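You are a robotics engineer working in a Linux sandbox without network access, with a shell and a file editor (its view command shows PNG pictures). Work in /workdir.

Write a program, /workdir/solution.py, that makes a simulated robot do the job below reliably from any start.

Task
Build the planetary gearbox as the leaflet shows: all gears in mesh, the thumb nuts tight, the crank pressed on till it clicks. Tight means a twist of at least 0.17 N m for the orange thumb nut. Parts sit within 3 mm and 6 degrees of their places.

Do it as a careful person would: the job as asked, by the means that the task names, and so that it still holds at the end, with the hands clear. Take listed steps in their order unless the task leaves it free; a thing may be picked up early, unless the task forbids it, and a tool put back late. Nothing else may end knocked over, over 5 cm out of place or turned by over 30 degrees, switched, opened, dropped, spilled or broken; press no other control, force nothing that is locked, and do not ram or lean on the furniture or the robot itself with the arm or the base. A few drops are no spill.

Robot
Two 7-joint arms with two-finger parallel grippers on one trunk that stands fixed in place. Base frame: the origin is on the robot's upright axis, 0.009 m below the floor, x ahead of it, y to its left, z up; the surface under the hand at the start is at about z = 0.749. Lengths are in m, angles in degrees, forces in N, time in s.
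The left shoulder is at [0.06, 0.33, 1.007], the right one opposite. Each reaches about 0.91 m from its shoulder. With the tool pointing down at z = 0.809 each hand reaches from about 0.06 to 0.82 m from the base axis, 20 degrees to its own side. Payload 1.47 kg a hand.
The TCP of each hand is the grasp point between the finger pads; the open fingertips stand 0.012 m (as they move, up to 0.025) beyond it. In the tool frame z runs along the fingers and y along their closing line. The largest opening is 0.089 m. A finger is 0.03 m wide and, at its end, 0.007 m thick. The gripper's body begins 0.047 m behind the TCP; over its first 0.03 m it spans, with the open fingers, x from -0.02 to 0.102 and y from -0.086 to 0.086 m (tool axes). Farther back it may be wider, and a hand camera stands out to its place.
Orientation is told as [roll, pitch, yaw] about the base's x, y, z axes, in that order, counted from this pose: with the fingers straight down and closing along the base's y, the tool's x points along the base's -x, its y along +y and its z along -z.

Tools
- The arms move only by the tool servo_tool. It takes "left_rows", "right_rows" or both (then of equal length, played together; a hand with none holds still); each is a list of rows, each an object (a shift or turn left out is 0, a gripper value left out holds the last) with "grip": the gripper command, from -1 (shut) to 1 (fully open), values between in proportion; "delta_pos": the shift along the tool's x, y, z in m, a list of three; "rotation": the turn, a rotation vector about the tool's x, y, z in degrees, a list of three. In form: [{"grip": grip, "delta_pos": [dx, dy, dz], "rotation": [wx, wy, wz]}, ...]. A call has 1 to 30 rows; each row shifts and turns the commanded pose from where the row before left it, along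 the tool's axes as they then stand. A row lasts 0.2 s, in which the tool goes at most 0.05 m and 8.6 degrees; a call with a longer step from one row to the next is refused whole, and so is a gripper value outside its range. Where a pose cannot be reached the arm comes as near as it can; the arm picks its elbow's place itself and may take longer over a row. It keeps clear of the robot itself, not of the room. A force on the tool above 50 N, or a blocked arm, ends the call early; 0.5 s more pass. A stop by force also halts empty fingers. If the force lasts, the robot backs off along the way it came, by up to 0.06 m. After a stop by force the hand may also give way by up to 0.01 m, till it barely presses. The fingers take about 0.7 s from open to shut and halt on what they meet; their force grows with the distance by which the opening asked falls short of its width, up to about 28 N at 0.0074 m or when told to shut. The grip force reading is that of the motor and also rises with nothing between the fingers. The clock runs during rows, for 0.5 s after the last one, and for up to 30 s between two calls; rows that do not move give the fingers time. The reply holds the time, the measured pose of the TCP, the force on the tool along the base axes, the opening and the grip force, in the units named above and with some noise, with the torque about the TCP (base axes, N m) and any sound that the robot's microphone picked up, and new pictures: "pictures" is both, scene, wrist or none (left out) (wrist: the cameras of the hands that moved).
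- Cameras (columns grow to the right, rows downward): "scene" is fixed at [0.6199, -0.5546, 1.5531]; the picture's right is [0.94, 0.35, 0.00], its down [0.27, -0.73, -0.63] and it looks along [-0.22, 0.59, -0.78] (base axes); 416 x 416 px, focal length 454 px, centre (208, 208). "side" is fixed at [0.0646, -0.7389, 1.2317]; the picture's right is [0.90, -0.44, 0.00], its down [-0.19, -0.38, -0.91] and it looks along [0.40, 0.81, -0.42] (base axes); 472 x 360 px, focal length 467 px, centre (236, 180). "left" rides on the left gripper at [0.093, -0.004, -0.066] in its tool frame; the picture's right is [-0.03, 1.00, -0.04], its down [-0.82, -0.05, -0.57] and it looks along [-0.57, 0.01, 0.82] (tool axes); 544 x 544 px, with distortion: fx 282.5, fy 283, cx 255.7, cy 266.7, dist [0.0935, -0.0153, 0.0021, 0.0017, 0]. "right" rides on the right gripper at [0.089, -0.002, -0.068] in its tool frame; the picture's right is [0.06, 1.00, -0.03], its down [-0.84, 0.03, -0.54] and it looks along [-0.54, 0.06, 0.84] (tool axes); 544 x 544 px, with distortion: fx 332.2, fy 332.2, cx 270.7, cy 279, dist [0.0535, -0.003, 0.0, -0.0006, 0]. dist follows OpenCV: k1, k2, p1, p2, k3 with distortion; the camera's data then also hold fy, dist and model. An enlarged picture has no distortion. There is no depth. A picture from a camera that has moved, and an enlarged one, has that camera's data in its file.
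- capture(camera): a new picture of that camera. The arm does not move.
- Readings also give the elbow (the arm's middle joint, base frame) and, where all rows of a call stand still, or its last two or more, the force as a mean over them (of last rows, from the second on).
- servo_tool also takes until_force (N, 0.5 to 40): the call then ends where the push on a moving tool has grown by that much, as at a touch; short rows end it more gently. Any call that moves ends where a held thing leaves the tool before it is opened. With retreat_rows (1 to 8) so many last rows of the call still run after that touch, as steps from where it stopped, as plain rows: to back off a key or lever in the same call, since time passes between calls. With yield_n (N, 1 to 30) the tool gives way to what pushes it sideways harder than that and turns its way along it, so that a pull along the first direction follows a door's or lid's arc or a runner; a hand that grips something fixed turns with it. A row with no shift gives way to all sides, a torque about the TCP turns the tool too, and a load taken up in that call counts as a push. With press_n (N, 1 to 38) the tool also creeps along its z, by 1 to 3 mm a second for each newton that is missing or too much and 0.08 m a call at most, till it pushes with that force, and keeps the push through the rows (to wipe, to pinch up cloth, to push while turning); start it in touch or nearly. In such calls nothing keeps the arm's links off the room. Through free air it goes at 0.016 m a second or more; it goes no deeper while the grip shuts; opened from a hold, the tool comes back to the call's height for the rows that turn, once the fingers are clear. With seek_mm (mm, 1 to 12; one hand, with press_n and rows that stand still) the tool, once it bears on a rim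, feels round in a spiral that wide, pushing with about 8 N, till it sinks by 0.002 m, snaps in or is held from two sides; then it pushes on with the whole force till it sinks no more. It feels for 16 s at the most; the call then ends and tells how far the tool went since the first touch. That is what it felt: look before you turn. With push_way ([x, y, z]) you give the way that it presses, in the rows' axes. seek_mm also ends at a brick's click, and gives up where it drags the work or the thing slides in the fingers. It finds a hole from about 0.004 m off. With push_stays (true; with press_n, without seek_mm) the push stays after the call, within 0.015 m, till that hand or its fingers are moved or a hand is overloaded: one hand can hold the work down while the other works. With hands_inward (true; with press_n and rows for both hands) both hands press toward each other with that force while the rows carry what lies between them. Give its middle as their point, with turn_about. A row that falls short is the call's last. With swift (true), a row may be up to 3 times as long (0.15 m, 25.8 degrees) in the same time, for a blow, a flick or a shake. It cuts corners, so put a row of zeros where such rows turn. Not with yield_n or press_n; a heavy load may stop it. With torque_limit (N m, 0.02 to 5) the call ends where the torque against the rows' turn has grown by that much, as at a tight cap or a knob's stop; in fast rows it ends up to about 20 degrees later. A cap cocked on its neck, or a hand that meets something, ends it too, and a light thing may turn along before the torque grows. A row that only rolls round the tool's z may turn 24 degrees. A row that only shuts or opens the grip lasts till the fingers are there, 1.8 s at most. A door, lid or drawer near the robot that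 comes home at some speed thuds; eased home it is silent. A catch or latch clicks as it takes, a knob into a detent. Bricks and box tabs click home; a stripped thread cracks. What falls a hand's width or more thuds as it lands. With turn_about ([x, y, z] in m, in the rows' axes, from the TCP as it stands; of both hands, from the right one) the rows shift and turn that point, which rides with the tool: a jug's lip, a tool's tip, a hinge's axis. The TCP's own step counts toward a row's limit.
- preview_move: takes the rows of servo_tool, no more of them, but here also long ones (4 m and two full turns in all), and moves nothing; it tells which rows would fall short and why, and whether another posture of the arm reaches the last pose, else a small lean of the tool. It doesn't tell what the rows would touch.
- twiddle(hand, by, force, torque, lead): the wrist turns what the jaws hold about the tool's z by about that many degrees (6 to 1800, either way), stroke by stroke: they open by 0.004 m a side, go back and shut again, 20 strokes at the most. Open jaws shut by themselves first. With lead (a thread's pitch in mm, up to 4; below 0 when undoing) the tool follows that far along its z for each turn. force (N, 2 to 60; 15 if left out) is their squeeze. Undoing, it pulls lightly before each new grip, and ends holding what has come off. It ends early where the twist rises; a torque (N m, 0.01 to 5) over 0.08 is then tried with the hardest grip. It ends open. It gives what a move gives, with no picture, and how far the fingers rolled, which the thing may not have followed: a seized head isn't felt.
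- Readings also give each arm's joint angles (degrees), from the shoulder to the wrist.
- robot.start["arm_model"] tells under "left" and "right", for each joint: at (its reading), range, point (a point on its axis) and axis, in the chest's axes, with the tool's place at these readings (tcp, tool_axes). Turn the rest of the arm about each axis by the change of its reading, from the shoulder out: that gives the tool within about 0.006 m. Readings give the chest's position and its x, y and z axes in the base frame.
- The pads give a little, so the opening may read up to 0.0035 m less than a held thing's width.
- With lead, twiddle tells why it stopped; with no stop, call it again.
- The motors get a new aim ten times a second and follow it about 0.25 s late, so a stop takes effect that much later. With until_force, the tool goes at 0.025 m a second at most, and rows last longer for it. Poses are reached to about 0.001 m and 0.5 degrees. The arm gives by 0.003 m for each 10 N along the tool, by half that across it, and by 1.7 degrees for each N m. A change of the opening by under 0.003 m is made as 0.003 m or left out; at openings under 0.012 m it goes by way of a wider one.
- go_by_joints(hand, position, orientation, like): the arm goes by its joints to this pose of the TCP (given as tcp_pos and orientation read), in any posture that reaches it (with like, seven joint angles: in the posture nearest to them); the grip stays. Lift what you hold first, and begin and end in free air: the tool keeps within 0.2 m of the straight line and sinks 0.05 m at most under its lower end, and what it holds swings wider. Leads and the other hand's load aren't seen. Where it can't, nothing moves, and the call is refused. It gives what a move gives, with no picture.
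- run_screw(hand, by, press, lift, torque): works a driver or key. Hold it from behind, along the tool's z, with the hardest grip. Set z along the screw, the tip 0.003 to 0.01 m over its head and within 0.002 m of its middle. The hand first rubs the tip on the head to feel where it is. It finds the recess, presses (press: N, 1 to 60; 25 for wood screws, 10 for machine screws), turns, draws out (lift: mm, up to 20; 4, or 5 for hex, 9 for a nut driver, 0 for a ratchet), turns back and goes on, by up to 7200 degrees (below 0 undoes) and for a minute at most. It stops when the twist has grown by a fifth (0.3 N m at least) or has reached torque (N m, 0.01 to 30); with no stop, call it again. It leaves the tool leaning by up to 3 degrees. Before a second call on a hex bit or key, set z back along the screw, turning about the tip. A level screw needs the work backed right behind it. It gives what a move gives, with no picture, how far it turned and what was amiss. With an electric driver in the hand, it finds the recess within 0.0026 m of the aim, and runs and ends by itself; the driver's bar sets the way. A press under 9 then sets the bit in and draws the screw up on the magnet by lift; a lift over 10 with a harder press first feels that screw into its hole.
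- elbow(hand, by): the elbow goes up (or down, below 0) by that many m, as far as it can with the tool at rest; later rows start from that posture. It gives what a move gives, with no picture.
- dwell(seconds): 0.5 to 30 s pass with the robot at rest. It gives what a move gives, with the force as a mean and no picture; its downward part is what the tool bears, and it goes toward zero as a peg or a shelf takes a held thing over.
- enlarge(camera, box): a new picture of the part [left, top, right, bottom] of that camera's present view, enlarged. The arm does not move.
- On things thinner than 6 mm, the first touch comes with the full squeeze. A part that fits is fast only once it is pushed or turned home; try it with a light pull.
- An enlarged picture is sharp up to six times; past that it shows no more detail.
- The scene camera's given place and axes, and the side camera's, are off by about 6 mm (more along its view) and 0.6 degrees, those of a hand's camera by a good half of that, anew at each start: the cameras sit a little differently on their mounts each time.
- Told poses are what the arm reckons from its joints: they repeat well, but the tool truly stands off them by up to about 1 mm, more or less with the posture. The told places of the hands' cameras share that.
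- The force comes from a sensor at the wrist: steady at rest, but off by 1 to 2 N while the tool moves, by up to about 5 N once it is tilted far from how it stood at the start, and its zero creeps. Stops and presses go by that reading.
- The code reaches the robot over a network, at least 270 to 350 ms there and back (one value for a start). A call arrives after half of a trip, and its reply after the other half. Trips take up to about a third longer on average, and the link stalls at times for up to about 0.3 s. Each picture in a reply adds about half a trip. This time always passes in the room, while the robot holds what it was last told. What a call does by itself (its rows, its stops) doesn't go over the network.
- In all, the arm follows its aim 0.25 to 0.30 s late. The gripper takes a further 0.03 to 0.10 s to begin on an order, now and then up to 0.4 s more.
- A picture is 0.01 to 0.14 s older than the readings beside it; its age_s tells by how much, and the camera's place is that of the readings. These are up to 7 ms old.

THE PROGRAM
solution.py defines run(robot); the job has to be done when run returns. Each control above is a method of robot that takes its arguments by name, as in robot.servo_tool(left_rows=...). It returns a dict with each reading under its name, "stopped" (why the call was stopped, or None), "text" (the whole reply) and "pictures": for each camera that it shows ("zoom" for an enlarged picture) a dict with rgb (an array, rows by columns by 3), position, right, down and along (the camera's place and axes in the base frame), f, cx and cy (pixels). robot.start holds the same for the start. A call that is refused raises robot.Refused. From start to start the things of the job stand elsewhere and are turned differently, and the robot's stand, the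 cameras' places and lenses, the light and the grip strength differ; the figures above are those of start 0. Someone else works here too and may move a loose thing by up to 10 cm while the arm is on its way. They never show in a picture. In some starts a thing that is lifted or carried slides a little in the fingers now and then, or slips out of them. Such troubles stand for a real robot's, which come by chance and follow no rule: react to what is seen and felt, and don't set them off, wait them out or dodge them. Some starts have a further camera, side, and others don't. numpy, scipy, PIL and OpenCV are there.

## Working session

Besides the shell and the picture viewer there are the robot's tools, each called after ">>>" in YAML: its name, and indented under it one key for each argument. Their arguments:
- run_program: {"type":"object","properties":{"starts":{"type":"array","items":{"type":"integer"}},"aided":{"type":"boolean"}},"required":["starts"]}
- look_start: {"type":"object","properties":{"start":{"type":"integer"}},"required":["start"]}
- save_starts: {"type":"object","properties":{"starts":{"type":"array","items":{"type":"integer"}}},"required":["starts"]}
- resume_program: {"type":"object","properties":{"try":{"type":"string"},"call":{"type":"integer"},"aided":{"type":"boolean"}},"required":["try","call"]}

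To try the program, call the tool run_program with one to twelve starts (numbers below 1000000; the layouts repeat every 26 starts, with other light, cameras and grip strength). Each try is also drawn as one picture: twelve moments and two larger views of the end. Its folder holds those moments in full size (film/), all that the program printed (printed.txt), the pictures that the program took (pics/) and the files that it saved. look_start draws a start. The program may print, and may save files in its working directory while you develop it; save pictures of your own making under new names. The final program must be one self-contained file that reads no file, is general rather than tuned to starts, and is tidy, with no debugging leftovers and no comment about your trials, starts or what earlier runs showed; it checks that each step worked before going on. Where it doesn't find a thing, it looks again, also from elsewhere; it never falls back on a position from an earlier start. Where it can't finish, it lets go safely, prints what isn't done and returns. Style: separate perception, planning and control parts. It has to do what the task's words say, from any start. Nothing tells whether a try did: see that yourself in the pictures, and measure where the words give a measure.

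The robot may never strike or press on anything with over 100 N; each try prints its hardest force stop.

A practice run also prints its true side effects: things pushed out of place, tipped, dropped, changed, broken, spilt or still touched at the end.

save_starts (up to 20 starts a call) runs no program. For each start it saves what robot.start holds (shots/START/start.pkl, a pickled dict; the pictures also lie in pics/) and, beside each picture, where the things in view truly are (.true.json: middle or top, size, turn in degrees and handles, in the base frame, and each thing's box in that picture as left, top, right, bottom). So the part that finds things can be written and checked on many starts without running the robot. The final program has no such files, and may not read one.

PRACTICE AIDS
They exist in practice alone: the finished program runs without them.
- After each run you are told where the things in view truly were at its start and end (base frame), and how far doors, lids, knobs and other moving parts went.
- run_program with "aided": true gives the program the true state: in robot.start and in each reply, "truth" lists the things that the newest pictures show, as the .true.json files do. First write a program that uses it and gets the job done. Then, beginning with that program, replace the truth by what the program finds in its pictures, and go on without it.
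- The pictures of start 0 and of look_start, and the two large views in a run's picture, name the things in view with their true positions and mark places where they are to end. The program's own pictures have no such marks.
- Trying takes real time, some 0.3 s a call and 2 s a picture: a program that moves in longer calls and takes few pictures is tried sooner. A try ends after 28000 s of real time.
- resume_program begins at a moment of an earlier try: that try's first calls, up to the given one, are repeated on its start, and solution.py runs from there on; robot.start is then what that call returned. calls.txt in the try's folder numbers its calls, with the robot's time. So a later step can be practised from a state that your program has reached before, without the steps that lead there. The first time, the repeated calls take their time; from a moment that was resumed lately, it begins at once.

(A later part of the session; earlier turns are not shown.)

View /workdir/v/a.png

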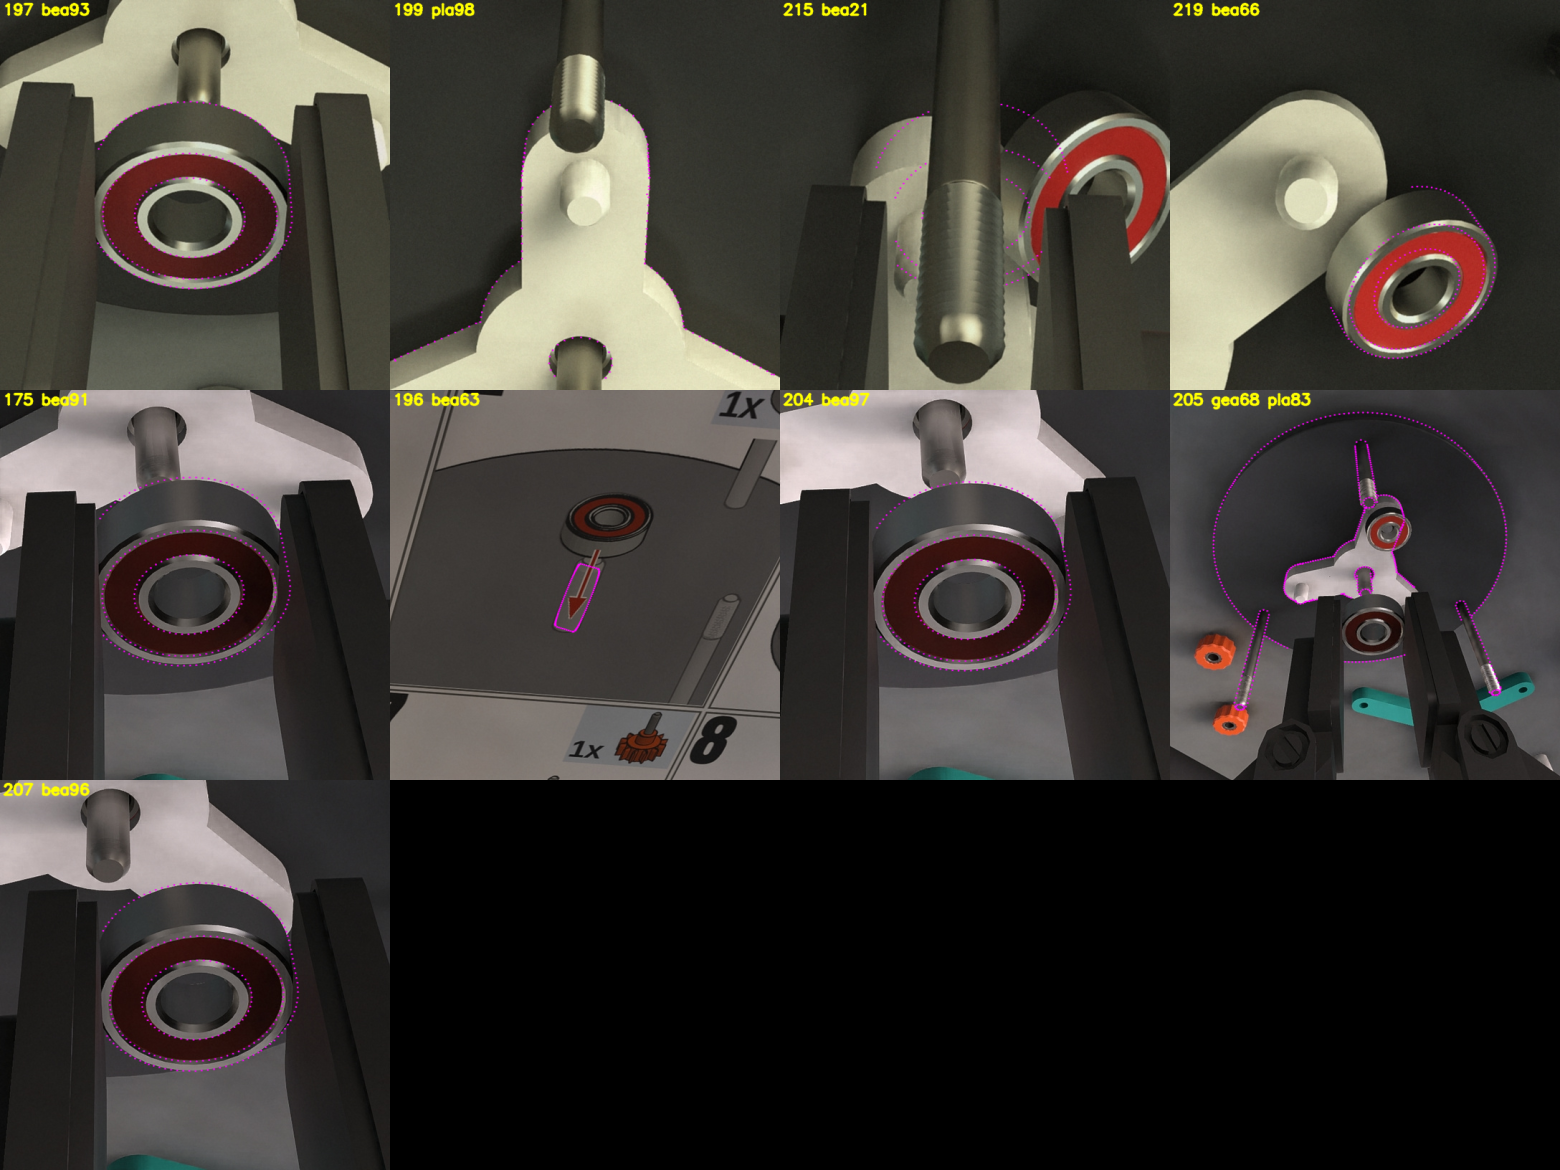

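```bash
cd /workdir && W=260 dev/L 027_1 60 192 " r |PARK|CAL" | tail -42 | cut -c1-200; grep -h "reach\|short" runs/027_*/log.txt | cut -c1-330 | head -5
```

```text
107 PARK left
108 CALIBRATE right
109 r 22 [468.2 -136. 124.9] [-0.1 -0.1 76.4] F [0.2 -0.2 0.] g88.9
111 r 9 [433.2 -97.8 124.2] [-0.1 0. 141.4] F [0.1 -0.3 0.1] g88.9
113 r 10 [449. -135.4 113.6] [0.4 25.1 -153.4] F [-0.2 -0.3 -0.5] g88.9
115 r 4 [497. -111.5 212.2] [0.1 0.2 -153.7] F [0.4 0.3 -0.2] g88.9
117 r 3 [487.4 -116.1 124.1] [-0.3 -19.9 -153.5] F [0.5 0.4 0.9] g88.9
119 r 10 [462.8 -60.2 118.4] [0. -0.2 -88.6] F [0.1 0.4 0.] g88.9
121 r 9 [507.4 -149.4 124.5] [-0.2 0.1 -23.6] F [0.4 0. 0.2] g88.9
123 r 3 [414.6 -108.4 115.9] [-0.1 -0.2 -23.9] F [0.3 -0.1 0.1] g88.9
124 CAL 8 [-4. 1.3 -0.2] [0.17, 0.38, -0.14] [466.92, -127.19, 742.28] scatter 0.75
126 r 22 [438. -262.9 102.6] [0.1 -0.1 177.2] F [0.4 0. 0.1] g88.9
128 r 1 [438.1 -262.6 102.7] [0.1 0. 177.3] F [0.3 0.2 0.] g35.7
129 r 3 [496.4 -268.9 46.7] [0.1 -0.1 177.3] F [0. 0.1 0.2] g35.7
130 r 5 uf4 [495.9 -268.3 27.3] [0. -0.1 177.3] F [0.4 0.1 0.3] g35.7
131 r 1 [495.9 -268.2 27.6] [0.1 -0.1 177.3] F [-0.2 0. 2.1] g21.7
132 r 9 [605.1 -122.2 122.4] [-0.1 0.1 179.6] F [0.4 0.2 0.] g21.7
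136 r 12 uf5 [604.8 -124.5 71.6] [-0.4 0.6 179.5] F [0.2 0. 0.1] g21.7
137 r 27 uf2.2 [604.6 -124.4 65.8] [-0.4 0.6 179.5] F [0. 0.3 0.2] g21.7 @8: TOUCH
138 r 22 uf2.2 [604.5 -124.4 65.6] [-0.4 0.6 179.5] F [0.1 0.1 0.1] g21.7 @3: TOUCH
139 r 1 [604.7 -124.3 65.8] [0.1 0.5 179.5] F [0.3 0.1 0.2] g28.7
140 r 2 [605.1 -123.4 74.] [0. 0. 179.5] F [0.4 0.1 0.2] g28.7
141 r 1 [604.9 -123.5 74.5] [0. 0. 179.5] F [0.2 0.2 0.1] g14.7
142 r 20 uf2.2 [604.8 -123.2 68.6] [0. 0. 179.5] F [0.1 0.3 0.6] g14.7 @6: TOUCH
143 r 1 [604.8 -123.2 68.4] [-0.2 0.2 179.5] F [0.2 0.9 5.7] g14.7
144 r 1 [604.7 -123.2 68.3] [-0.3 0.3 179.5] F [-1.3 0.2 12.2] g14.7
145 r 1 [604. -123.7 66.2] [-0.3 0.4 179.5] F [-1.2 0.6 13.9] g14.7
146 r 1 [604.1 -123.8 65.5] [-0.4 0.5 179.4] F [-3.3 0. 19.3] g15.0
147 r 1 [604.1 -123.2 63.5] [-0.4 0.7 179.4] F [-4.1 -0.3 22.9] g15.0
148 r 1 [603.8 -123.8 58.4] [-0.3 0.9 179.6] F [-1.6 -0.8 15.9] g12.3
149 r 1 [604.3 -123.2 54.3] [-0.2 0.8 179.4] F [-3.1 -0.4 22.] g12.9
150 r 1 [604.1 -123.4 52.] [-0.1 0.8 179.3] F [-3.8 -0.7 22.6] g10.1
151 r 1 [604.1 -123.4 47.1] [-0.1 0.8 179.3] F [-3.9 -0.9 22.5] g10.5
152 r 1 [604.1 -123.3 44.7] [-0.1 1. 179.3] F [-3.5 -1.1 25.1] g10.1
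153 r 1 [604.2 -123.4 44.6] [-0.1 1. 179.3] F [-6.1 -0.9 31.1] g10.5
154 r 5 [604.6 -123.8 56.8] [-0.1 0.2 179.3] F [0.4 0.1 0.2] g14.7
156 r 4 [545.8 -119.4 115.2] [0.1 -0.1 179.4] F [0.4 0.1 0.3] g14.7
158 PARK right
159 r 19 [301.7 -498.8 378.3] [0. 0.1 -150.3] F [0.3 0.1 0.1] g14.7
188 PARK left
190 r 14 [379.9 -27.5 104.8] [0. 0.2 172.6] F [0. 0.1 0.1] g14.7
192 r 1 [379.9 -27.5 104.9] [0. 0.2 172.6] F [0.1 0.3 0.2] g36.0
475/716      servo l 7  [451.6 -91.3 270. ] [-0.1  0.1 60.4] F [-0.7 -0.2 -0.3] T0.00 gap21.8 left hand out of reach, approached as far as the arm can: row 5 (row 5: joint 1 at its end (1 is at the shoulder); short by 0.01 m and 4.0 degrees)
492/746      servo l 13  [484.6 -79.5 258.1] [ 0.   0.1 77.5] F [ 0.2 -0.1 -0.2] T0.01 gap21.5 left hand out of reach, approached as far as the arm can: row 8 (row 8: joint 1 at its end (1 is at the shoulder); short by 0.01 m and 6.0 degrees)
```

```bash
cd /workdir && wc -l src/*.py dev/*.py && cat src/10_geometry.py src/20_models.py
```

```text
   116 src/10_geometry.py
   237 src/20_models.py
   235 src/30_fit.py
   221 src/40_survey.py
    73 src/50_reach.py
   241 src/60_plan.py
    98 src/65_leaflet.py
   220 src/70_control.py
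   205 src/75_scout.py
   239 src/80_job.py
    26 dev/cranks.py
    31 dev/e1.py
    48 dev/e2.py
    21 dev/e3.py
    27 dev/e4.py
     6 dev/far.py
    97 dev/hook.py
    99 dev/lib0.py
    37 dev/meas.py
    51 dev/meas2.py
    17 dev/meas3.py
    14 dev/mk.py
    10 dev/mont.py
    49 dev/opt.py
    29 dev/p1.py
    19 dev/s1.py
    29 dev/s2.py
    27 dev/show.py
     3 dev/sub.py
    19 dev/t1.py
    18 dev/tools.py
    12 dev/x1.py
    24 dev/x2.py
    15 dev/x3.py
    17 dev/xlib.py
  2630 total
"""Builds the planetary gearbox of the leaflet with a two-armed robot.

The file has five parts: geometry and the models of the parts, perception (pictures to poses), planning
(poses to grasps and paths), control (the arms) and the job itself (the leaflet's steps, each one checked).
Lengths are in metres and angles in degrees; only the models are written down in millimetres.
A pose is a 4 x 4 matrix, in the base frame unless its name says otherwise.
"""
import itertools
from collections import namedtuple
from functools import cached_property, lru_cache

import cv2
import numpy as np
from scipy.optimize import least_squares
from scipy.spatial import ConvexHull, cKDTree
from scipy.spatial.transform import Rotation

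# ----------------------------------------------------------------------------------------------------------------
# Geometry
# ----------------------------------------------------------------------------------------------------------------

MM = 0.001
UP = np.array([0.0, 0.0, 1.0])
FINGERS_DOWN = np.diag([-1.0, 1.0, -1.0, 1.0])


def wrap(angle, period=360.0):
    return (angle + period / 2) % period - period / 2


def length(vectors):
    return np.linalg.norm(vectors, axis=-1)


def unit(vectors):
    return vectors / np.maximum(length(vectors), 1e-12)[..., None]


def heading(vector):
    return np.degrees(np.arctan2(vector[..., 1], vector[..., 0]))


def toward(angle):
    """The level unit vector with this heading."""
    return np.array([np.cos(np.radians(angle)), np.sin(np.radians(angle)), 0.0])


def shift(vector):
    pose = np.eye(4)
    pose[:3, 3] = vector
    return pose


def turn(x=0.0, y=0.0, z=0.0):
    """The pose of a rotation vector."""
    pose = np.eye(4)
    pose[:3, :3] = cv2.Rodrigues(np.radians(np.array([x, y, z], float)))[0]
    return pose


def turn_of(pose):
    return Rotation.from_matrix(pose[:3, :3]).as_rotvec(degrees=True)


def inverse(pose):
    return np.linalg.inv(pose)


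def apply(pose, points):
    return np.asarray(points) @ pose[:3, :3].T + pose[:3, 3]


def place_of(pose):
    return pose[..., :3, 3]


def placed(pose, point):
    """The pose with the same axes at another point."""
    return shift(point - place_of(pose)) @ pose


def raised(pose, height):
    return shift(height * UP) @ pose


def yaw_of(pose):
    return heading(pose[:3, 0])


def tilt_of(pose):
    return np.degrees(np.arccos(np.clip(pose[..., 2, 2], -1, 1)))


def level(point, yaw=0.0):
    return shift(point) @ turn(z=yaw)


def swing(start, end):
    """The smallest rotation vector that takes one direction into another."""
    axis = np.cross(start, end)
    return unit(axis) * np.degrees(np.arctan2(length(axis), np.dot(start, end)))


def thinned(points, cell):
    return points[np.sort(np.unique(np.floor(points / cell), axis=0, return_index=True)[1])]


def box_corners(boxes):
    return np.array([corner for box in boxes for corner in itertools.product(*box.T)])


def distance_to_segment(points, start, end):
    share = np.clip((points - start) @ (end - start) / ((end - start) @ (end - start)), 0, 1)
    return length(points - start - share[:, None] * (end - start))


# ----------------------------------------------------------------------------------------------------------------
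# Models: each thing is a set of convex solids and of circles on their faces; its origin is under its axis
# ----------------------------------------------------------------------------------------------------------------

PLAIN, RED, TEAL, YELLOW, WHITE = 'plain', 'red', 'teal', 'yellow', 'white'
THIRDS = (0, 120, 240)
STUD_CIRCLE, PLANET_CIRCLE = 71, 36
PIN_TOP, STUD_TOP = 40, 75

# outward is 1 where the tint lies inside the circle, -1 where it lies around it; facing is 1 on a top face.
Circle = namedtuple('Circle', 'radius z tint outward facing at', defaults=(PLAIN, 1, 1, (0, 0)))


class Solid:
    def __init__(self, tint, corners_mm):
        self.tint = tint
        self.corners = np.array(corners_mm, float) * MM
        self.faces = np.unique(ConvexHull(self.corners).equations.round(7), axis=0)
        self.middle = self.corners.mean(axis=0)
        self.radius = length(self.corners - self.middle).max()


class Shape:
    """period is the turn about z after which the shape looks the same, 0 for a round one."""

    def __init__(self, name, tint, period, solids, circles=()):
        self.name, self.tint, self.period, self.solids, self.circles = name, tint, period, solids, circles
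        self.corners = np.vstack([solid.corners for solid in solids])
        self.height = self.corners[:, 2].max()
        self.middle = (self.corners.min(axis=0) + self.corners.max(axis=0)) / 2 * (UP if period < 360 else 1)
        self.radius = length(self.corners - self.middle).max()
        self.footprint = length((self.corners - self.middle)[:, :2]).max()
        self.middles = np.array([solid.middle for solid in solids])
        self.radii = np.array([solid.radius for solid in solids])

    @cached_property
    def cloud(self):
        """Points a few millimetres apart all over the shape."""
        points = [self.corners]
        for solid in self.solids:
            spans = zip(solid.corners.min(axis=0), solid.corners.max(axis=0))
            grid = np.array(list(itertools.product(*(np.linspace(*span, int(np.ptp(span) / (4 * MM)) + 3)
                                                     for span in spans))))
            walls = [np.c_[solid.corners[:, :2], np.full(len(solid.corners), z)] for z in np.unique(grid[:, 2])]
            grid = np.vstack([grid, *walls])
            depth = -(grid @ solid.faces[:, :3].T + solid.faces[:, 3]).max(axis=1)
            points.append(grid[(depth > -0.1 * MM) & (depth < 1 * MM)])
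        return thinned(np.vstack(points), 2 * MM)


def polar(radius, angle):
    return radius * toward(angle)[:2]


def turned(tint, profile, at=(0, 0), facets=36):
    """A solid of revolution from (radius, z) pairs."""
    fuller = 1 + (np.pi / facets) ** 2 / 3
    return Solid(tint, [(*(at + polar(radius * fuller, angle)), z)
                        for radius, z in profile for angle in np.arange(facets) * 360 / facets])


def spoke(tint, angle, corners):
    """A solid from (radius, half width, z) corners, mirrored about the ray at this angle."""
    return Solid(tint, [(*(polar(radius, angle) + polar(side * half, angle + 90)), z)
                        for radius, half, z in corners for side in (-1, 1)])


def bar(tint, angle, start, end, half, height):
    return spoke(tint, angle, [(radius, half, z) for radius in (start, end) for z in (0, height)])


def gear_body(tint, foot):
    flank = [(14.6, 1.75), (16.3, 2.1), (18, 1.8), (19.5, 1.1), (20.6, 0.4)]
    corners = [(radius, half, z) for radius, half in flank for z in (foot + 2, foot + 14)]
    corners += [(radius, half, z) for radius, half in ((14.6, 0.6), (20.6, 0.15)) for z in (foot, foot + 16)]
    return ([turned(tint, [(14.6, foot), (15, foot + 0.4), (15, foot + 15.6), (14.6, foot + 16)])]
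            + [spoke(tint, angle, corners) for angle in range(0, 360, 30)])


def base_shape():
    studs = [polar(STUD_CIRCLE, angle) for angle in THIRDS]
    solids = [turned(PLAIN, [(84, 0), (84, 13.4), (83.4, 14)], facets=120),
              turned(PLAIN, [(3.8, 14), (3.8, PIN_TOP - 2), (2.6, PIN_TOP)], facets=24)]
    solids += [turned(PLAIN, [(3, 14), (3, STUD_TOP - 1.7), (2, STUD_TOP)], at, 24) for at in studs]
    return Shape('gearbox base', PLAIN, 120, solids,
                 [Circle(2.6, PIN_TOP)] + [Circle(2, STUD_TOP, at=at) for at in studs])


def bearing_shape():
    circles = [Circle(radius, z, RED, outward, facing)
               for z, facing in ((6.7, 1), (0.3, -1)) for radius, outward in ((9.4, 1), (5.95, -1))]
    return Shape('bearing', RED, 0, [turned(PLAIN, [(10.6, 0), (11, 0.4), (11, 6.6), (10.6, 7)])], circles)


def carrier_shape():
    pins = [polar(PLANET_CIRCLE, angle) for angle in THIRDS]
    solids = [turned(WHITE, [(18, 0), (18, 9.4)])] + [bar(WHITE, angle, 0, 36, 10, 9.4) for angle in THIRDS]
    solids += [turned(WHITE, [(10, 0), (10, 9.4)], at) for at in pins]
    solids += [turned(WHITE, [(3.8, 9.4), (3.8, 16.9), (2.6, 18.9)], at, 24) for at in pins]
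    return Shape('planet carrier', WHITE, 120, solids, [Circle(5.4, 9.4, WHITE, -1), Circle(12, 0, WHITE, -1, -1)])


def ring_shape():
    lugs = [polar(STUD_CIRCLE, angle) for angle in THIRDS]
    wall = [(radius, half, z) for radius, half in ((57.3, 5.1), (62.92, 5.52)) for z in (0, 24)]
    tooth = [(radius, half, z) for radius, half in ((57.4, 2.9), (51.8, 0.5)) for z in (2.8, 21.5)]
    tooth += [(radius, half, z) for radius, half in ((57.4, 1), (51.8, 0.4)) for z in (0, 24)]
    solids = [spoke(TEAL, angle, corners) for angle in range(5, 360, 10) for corners in (wall, tooth)]
    solids += [bar(TEAL, angle, 60, STUD_CIRCLE, 9, 24) for angle in THIRDS]
    solids += [turned(TEAL, [(9, 0), (9, 24)], at) for at in lugs]
    return Shape('ring gear', TEAL, 120, solids, [Circle(3.4, 24, TEAL, -1, at=at) for at in lugs])


def planet_shape():
    return Shape('planet gear', YELLOW, 30, gear_body(YELLOW, 0) + [turned(YELLOW, [(9, 16), (9, 24.6), (8.6, 25)])],
                 [Circle(5.1, 25), Circle(11.4, 0, facing=-1)])


def sun_shape():
    solids = [turned(RED, [(8, 0), (8, 27.4), (7.6, 27.8)]),
              turned(PLAIN, [(3.8, 27.8), (3.8, 54.2), (2.6, 56.2)], facets=24)]
    return Shape('sun gear', RED, 30, gear_body(RED, 1.8) + solids, [Circle(2.6, 56.2)])


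def spacer_shape():
    circles = [Circle(radius, z, PLAIN, 1, facing) for radius, z, facing in
               ((7.25, 18, 1), (4.4, 18, 1), (3.3, 17.1, 1), (7.25, 0, -1), (4.4, 0, -1), (3.3, 0.9, -1))]
    return Shape('spacer', WHITE, 0, [turned(PLAIN, [(7.1, 0), (7.5, 0.4), (7.5, 17.6), (7.1, 18)])], circles)


def bridge_shape():
    ends = [polar(STUD_CIRCLE, angle) for angle in THIRDS]
    solids = [turned(TEAL, [(18, 0), (18, 9.2)])] + [bar(TEAL, angle, 0, STUD_CIRCLE, 9, 9.2) for angle in THIRDS]
    solids += [turned(TEAL, [(9, 0), (9, 9.2)], at) for at in ends]
    return Shape('bridge', TEAL, 120, solids, [Circle(11.2, 9.2)] + [Circle(3.4, 9.2, at=at) for at in ends])


def nut_shape():
    lobe = [(radius - inset, half, z) for radius, half in ((11.3, 3), (12.2, 1.3), (12.5, 0.4))
            for inset, z in ((1, 3), (0, 4), (0, 12), (1, 13))]
    solids = [turned(RED, [(7, 0), (7, 3)]), turned(RED, [(10.7, 3), (11.7, 4), (11.7, 12), (10.7, 13)])]
    return Shape('thumb nut', RED, 30, solids + [spoke(RED, angle, lobe) for angle in range(0, 360, 30)],
                 [Circle(5.45, 13, RED, -1)])


def crank_shape():
    solids = [turned(RED, [(9.6, 0), (10, 0.4), (10, 13.1), (9.2, 14.1)]), bar(RED, 0, 0, 38, 6, 9.1),
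              turned(RED, [(7.5, 0), (7.5, 9.1), (6.05, 10.6)], (38, 0)),
              turned(RED, [(6.05, 10.6), (7.3, 27), (6.6, 28.7), (4.5, 30)], (38, 0))]
    return Shape('crank', RED, 360, solids, [Circle(5.1, 0, facing=-1)])


def tip_shape(name, radius, point):
    """The end of a pin."""
    return Shape(name, PLAIN, 0, [turned(PLAIN, [(radius, 0), (radius, 12.1), (point, 14)], facets=24)],
                 [Circle(point, 14)])


PIN, STUD = tip_shape('pin', 3.8, 2.6), tip_shape('stud', 3, 2)
BASE, BEARING, CARRIER, RING, PLANET = base_shape(), bearing_shape(), carrier_shape(), ring_shape(), planet_shape()
SUN, SPACER, BRIDGE, NUT, CRANK = sun_shape(), spacer_shape(), bridge_shape(), nut_shape(), crank_shape()
KIT = {BASE: 1, BEARING: 5, CARRIER: 1, RING: 1, PLANET: 3, SUN: 1, SPACER: 3, BRIDGE: 1, NUT: 3, CRANK: 1}

# The turns about its own x by which a part can come to rest.
RESTS = {PLANET: (90, 142, 180), SUN: (90, 114), SPACER: (90,), NUT: (90, 180), CRANK: (90, -90),
         CARRIER: (180,), BEARING: (90,)}

# Where the jaws can shut on a thing: the middle between them, the headings of their closing line, the width, and
# the span of heights that the pads may touch. fits tells that the part can be built in while held so.
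Hold = namedtuple('Hold', 'at headings width low high fits', defaults=(True,))
ANY_HEADING, BETWEEN_TEETH = range(0, 360, 15), range(15, 360, 30)
HOLDS = {
    BASE: [Hold((0, 0), ANY_HEADING, 7.6, 20, 38)],
    BEARING: [Hold((0, 0), ANY_HEADING, 22, 1.6, 7)],
    CARRIER: [Hold(polar(33, angle), (angle - 90, angle + 90), 20, 2, 9.4) for angle in THIRDS],
    RING: [Hold(polar(56.5, lug + angle), (lug + angle, lug + angle + 180), 13, low, 24)
           for lug in THIRDS for angle in (30, 40, 60, 80, 90) for low in (12.5, 19)],
    PLANET: [Hold((0, 0), ANY_HEADING, 18, 17.6, 25), Hold((0, 0), BETWEEN_TEETH, 40, 2, 14, False)],
    SUN: [Hold((0, 0), ANY_HEADING, 16, 19.8, 27.8), Hold((0, 0), BETWEEN_TEETH, 40, 2, 16, False)],
    SPACER: [Hold((0, 0), ANY_HEADING, 15, 4, 18)],
    BRIDGE: [Hold(polar(34, angle), (angle - 90, angle + 90), 18, 1.8, 9.2) for angle in THIRDS],
    NUT: [Hold((0, 0), BETWEEN_TEETH, 24.3, 4, 12)],
    CRANK: [Hold((0, 0), (90, 270), 20, 3, 14), Hold((17.75, 0), (0, 180), 55.5, 1.6, 14, False)],
}

FULL_GAP, LETTING_GO = 0.089, 0.007


def fingertip(gap):
    """How far the fingertips stand beyond the TCP at this opening; they swing on 55 mm links."""
    return np.sqrt(0.055 ** 2 - (gap / 2 - 0.009) ** 2) - 0.0298


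@lru_cache(maxsize=None)
def hand_boxes(gap):
    """The hand as boxes in the tool frame, each as its lowest and highest corner."""
    pad, tip = gap / 2 / MM, fingertip(gap) / MM
    finger = [((-15, pad, tip - 48), (15, pad + 7, tip)),
              ((-12, pad + 7, tip - 48), (12, pad + 14, tip - 12.5)),
              ((-13, pad + 2, tip - 56), (13, pad + 27, tip - 39)),
              ((-13, pad + 2, -70), (13, 63 + 0.55 * pad, tip - 56))]
    mirrored = [((x0, -y1, z0), (x1, -y0, z1)) for (x0, y0, z0), (x1, y1, z1) in finger]
    body = [((-22, -52, -78), (33, 52, -36)), ((-57, -52, -125), (40, 52, -78)),
            ((-42, -55, -200), (42, 55, -125)), ((33, -8, -125), (90, 8, -85)), ((72, -17, -102), (116, 17, -58))]
    return np.array(finger + mirrored + body) * MM


@lru_cache(maxsize=None)
def hand_shape(gap_mm):
    return Shape('hand', PLAIN, 360, [Solid(PLAIN, box_corners([box]) / MM) for box in hand_boxes(gap_mm * MM)[:9]])


class Part:
    """A thing as last seen. Once it is built in, host is the thing that it rides on."""

    def __init__(self, shape, pose):
        self.shape, self.pose, self.host = shape, pose, None

    @property
    def middle(self):
        return apply(self.pose, self.shape.middle)

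    @property
    def cloud(self):
        return apply(self.pose, self.shape.cloud)

    @property
    def upright(self):
        return tilt_of(self.pose) < 25


def lying(shape, tilt):
    """The pose of a shape that rests on the plane z = 0 with this tilt, its middle over the origin."""
    pose = turn(x=tilt) @ turn(z=15 if tilt and shape.period == 30 else 0) @ shift(-shape.middle)
    return raised(pose, -apply(pose, shape.corners)[:, 2].min())
```

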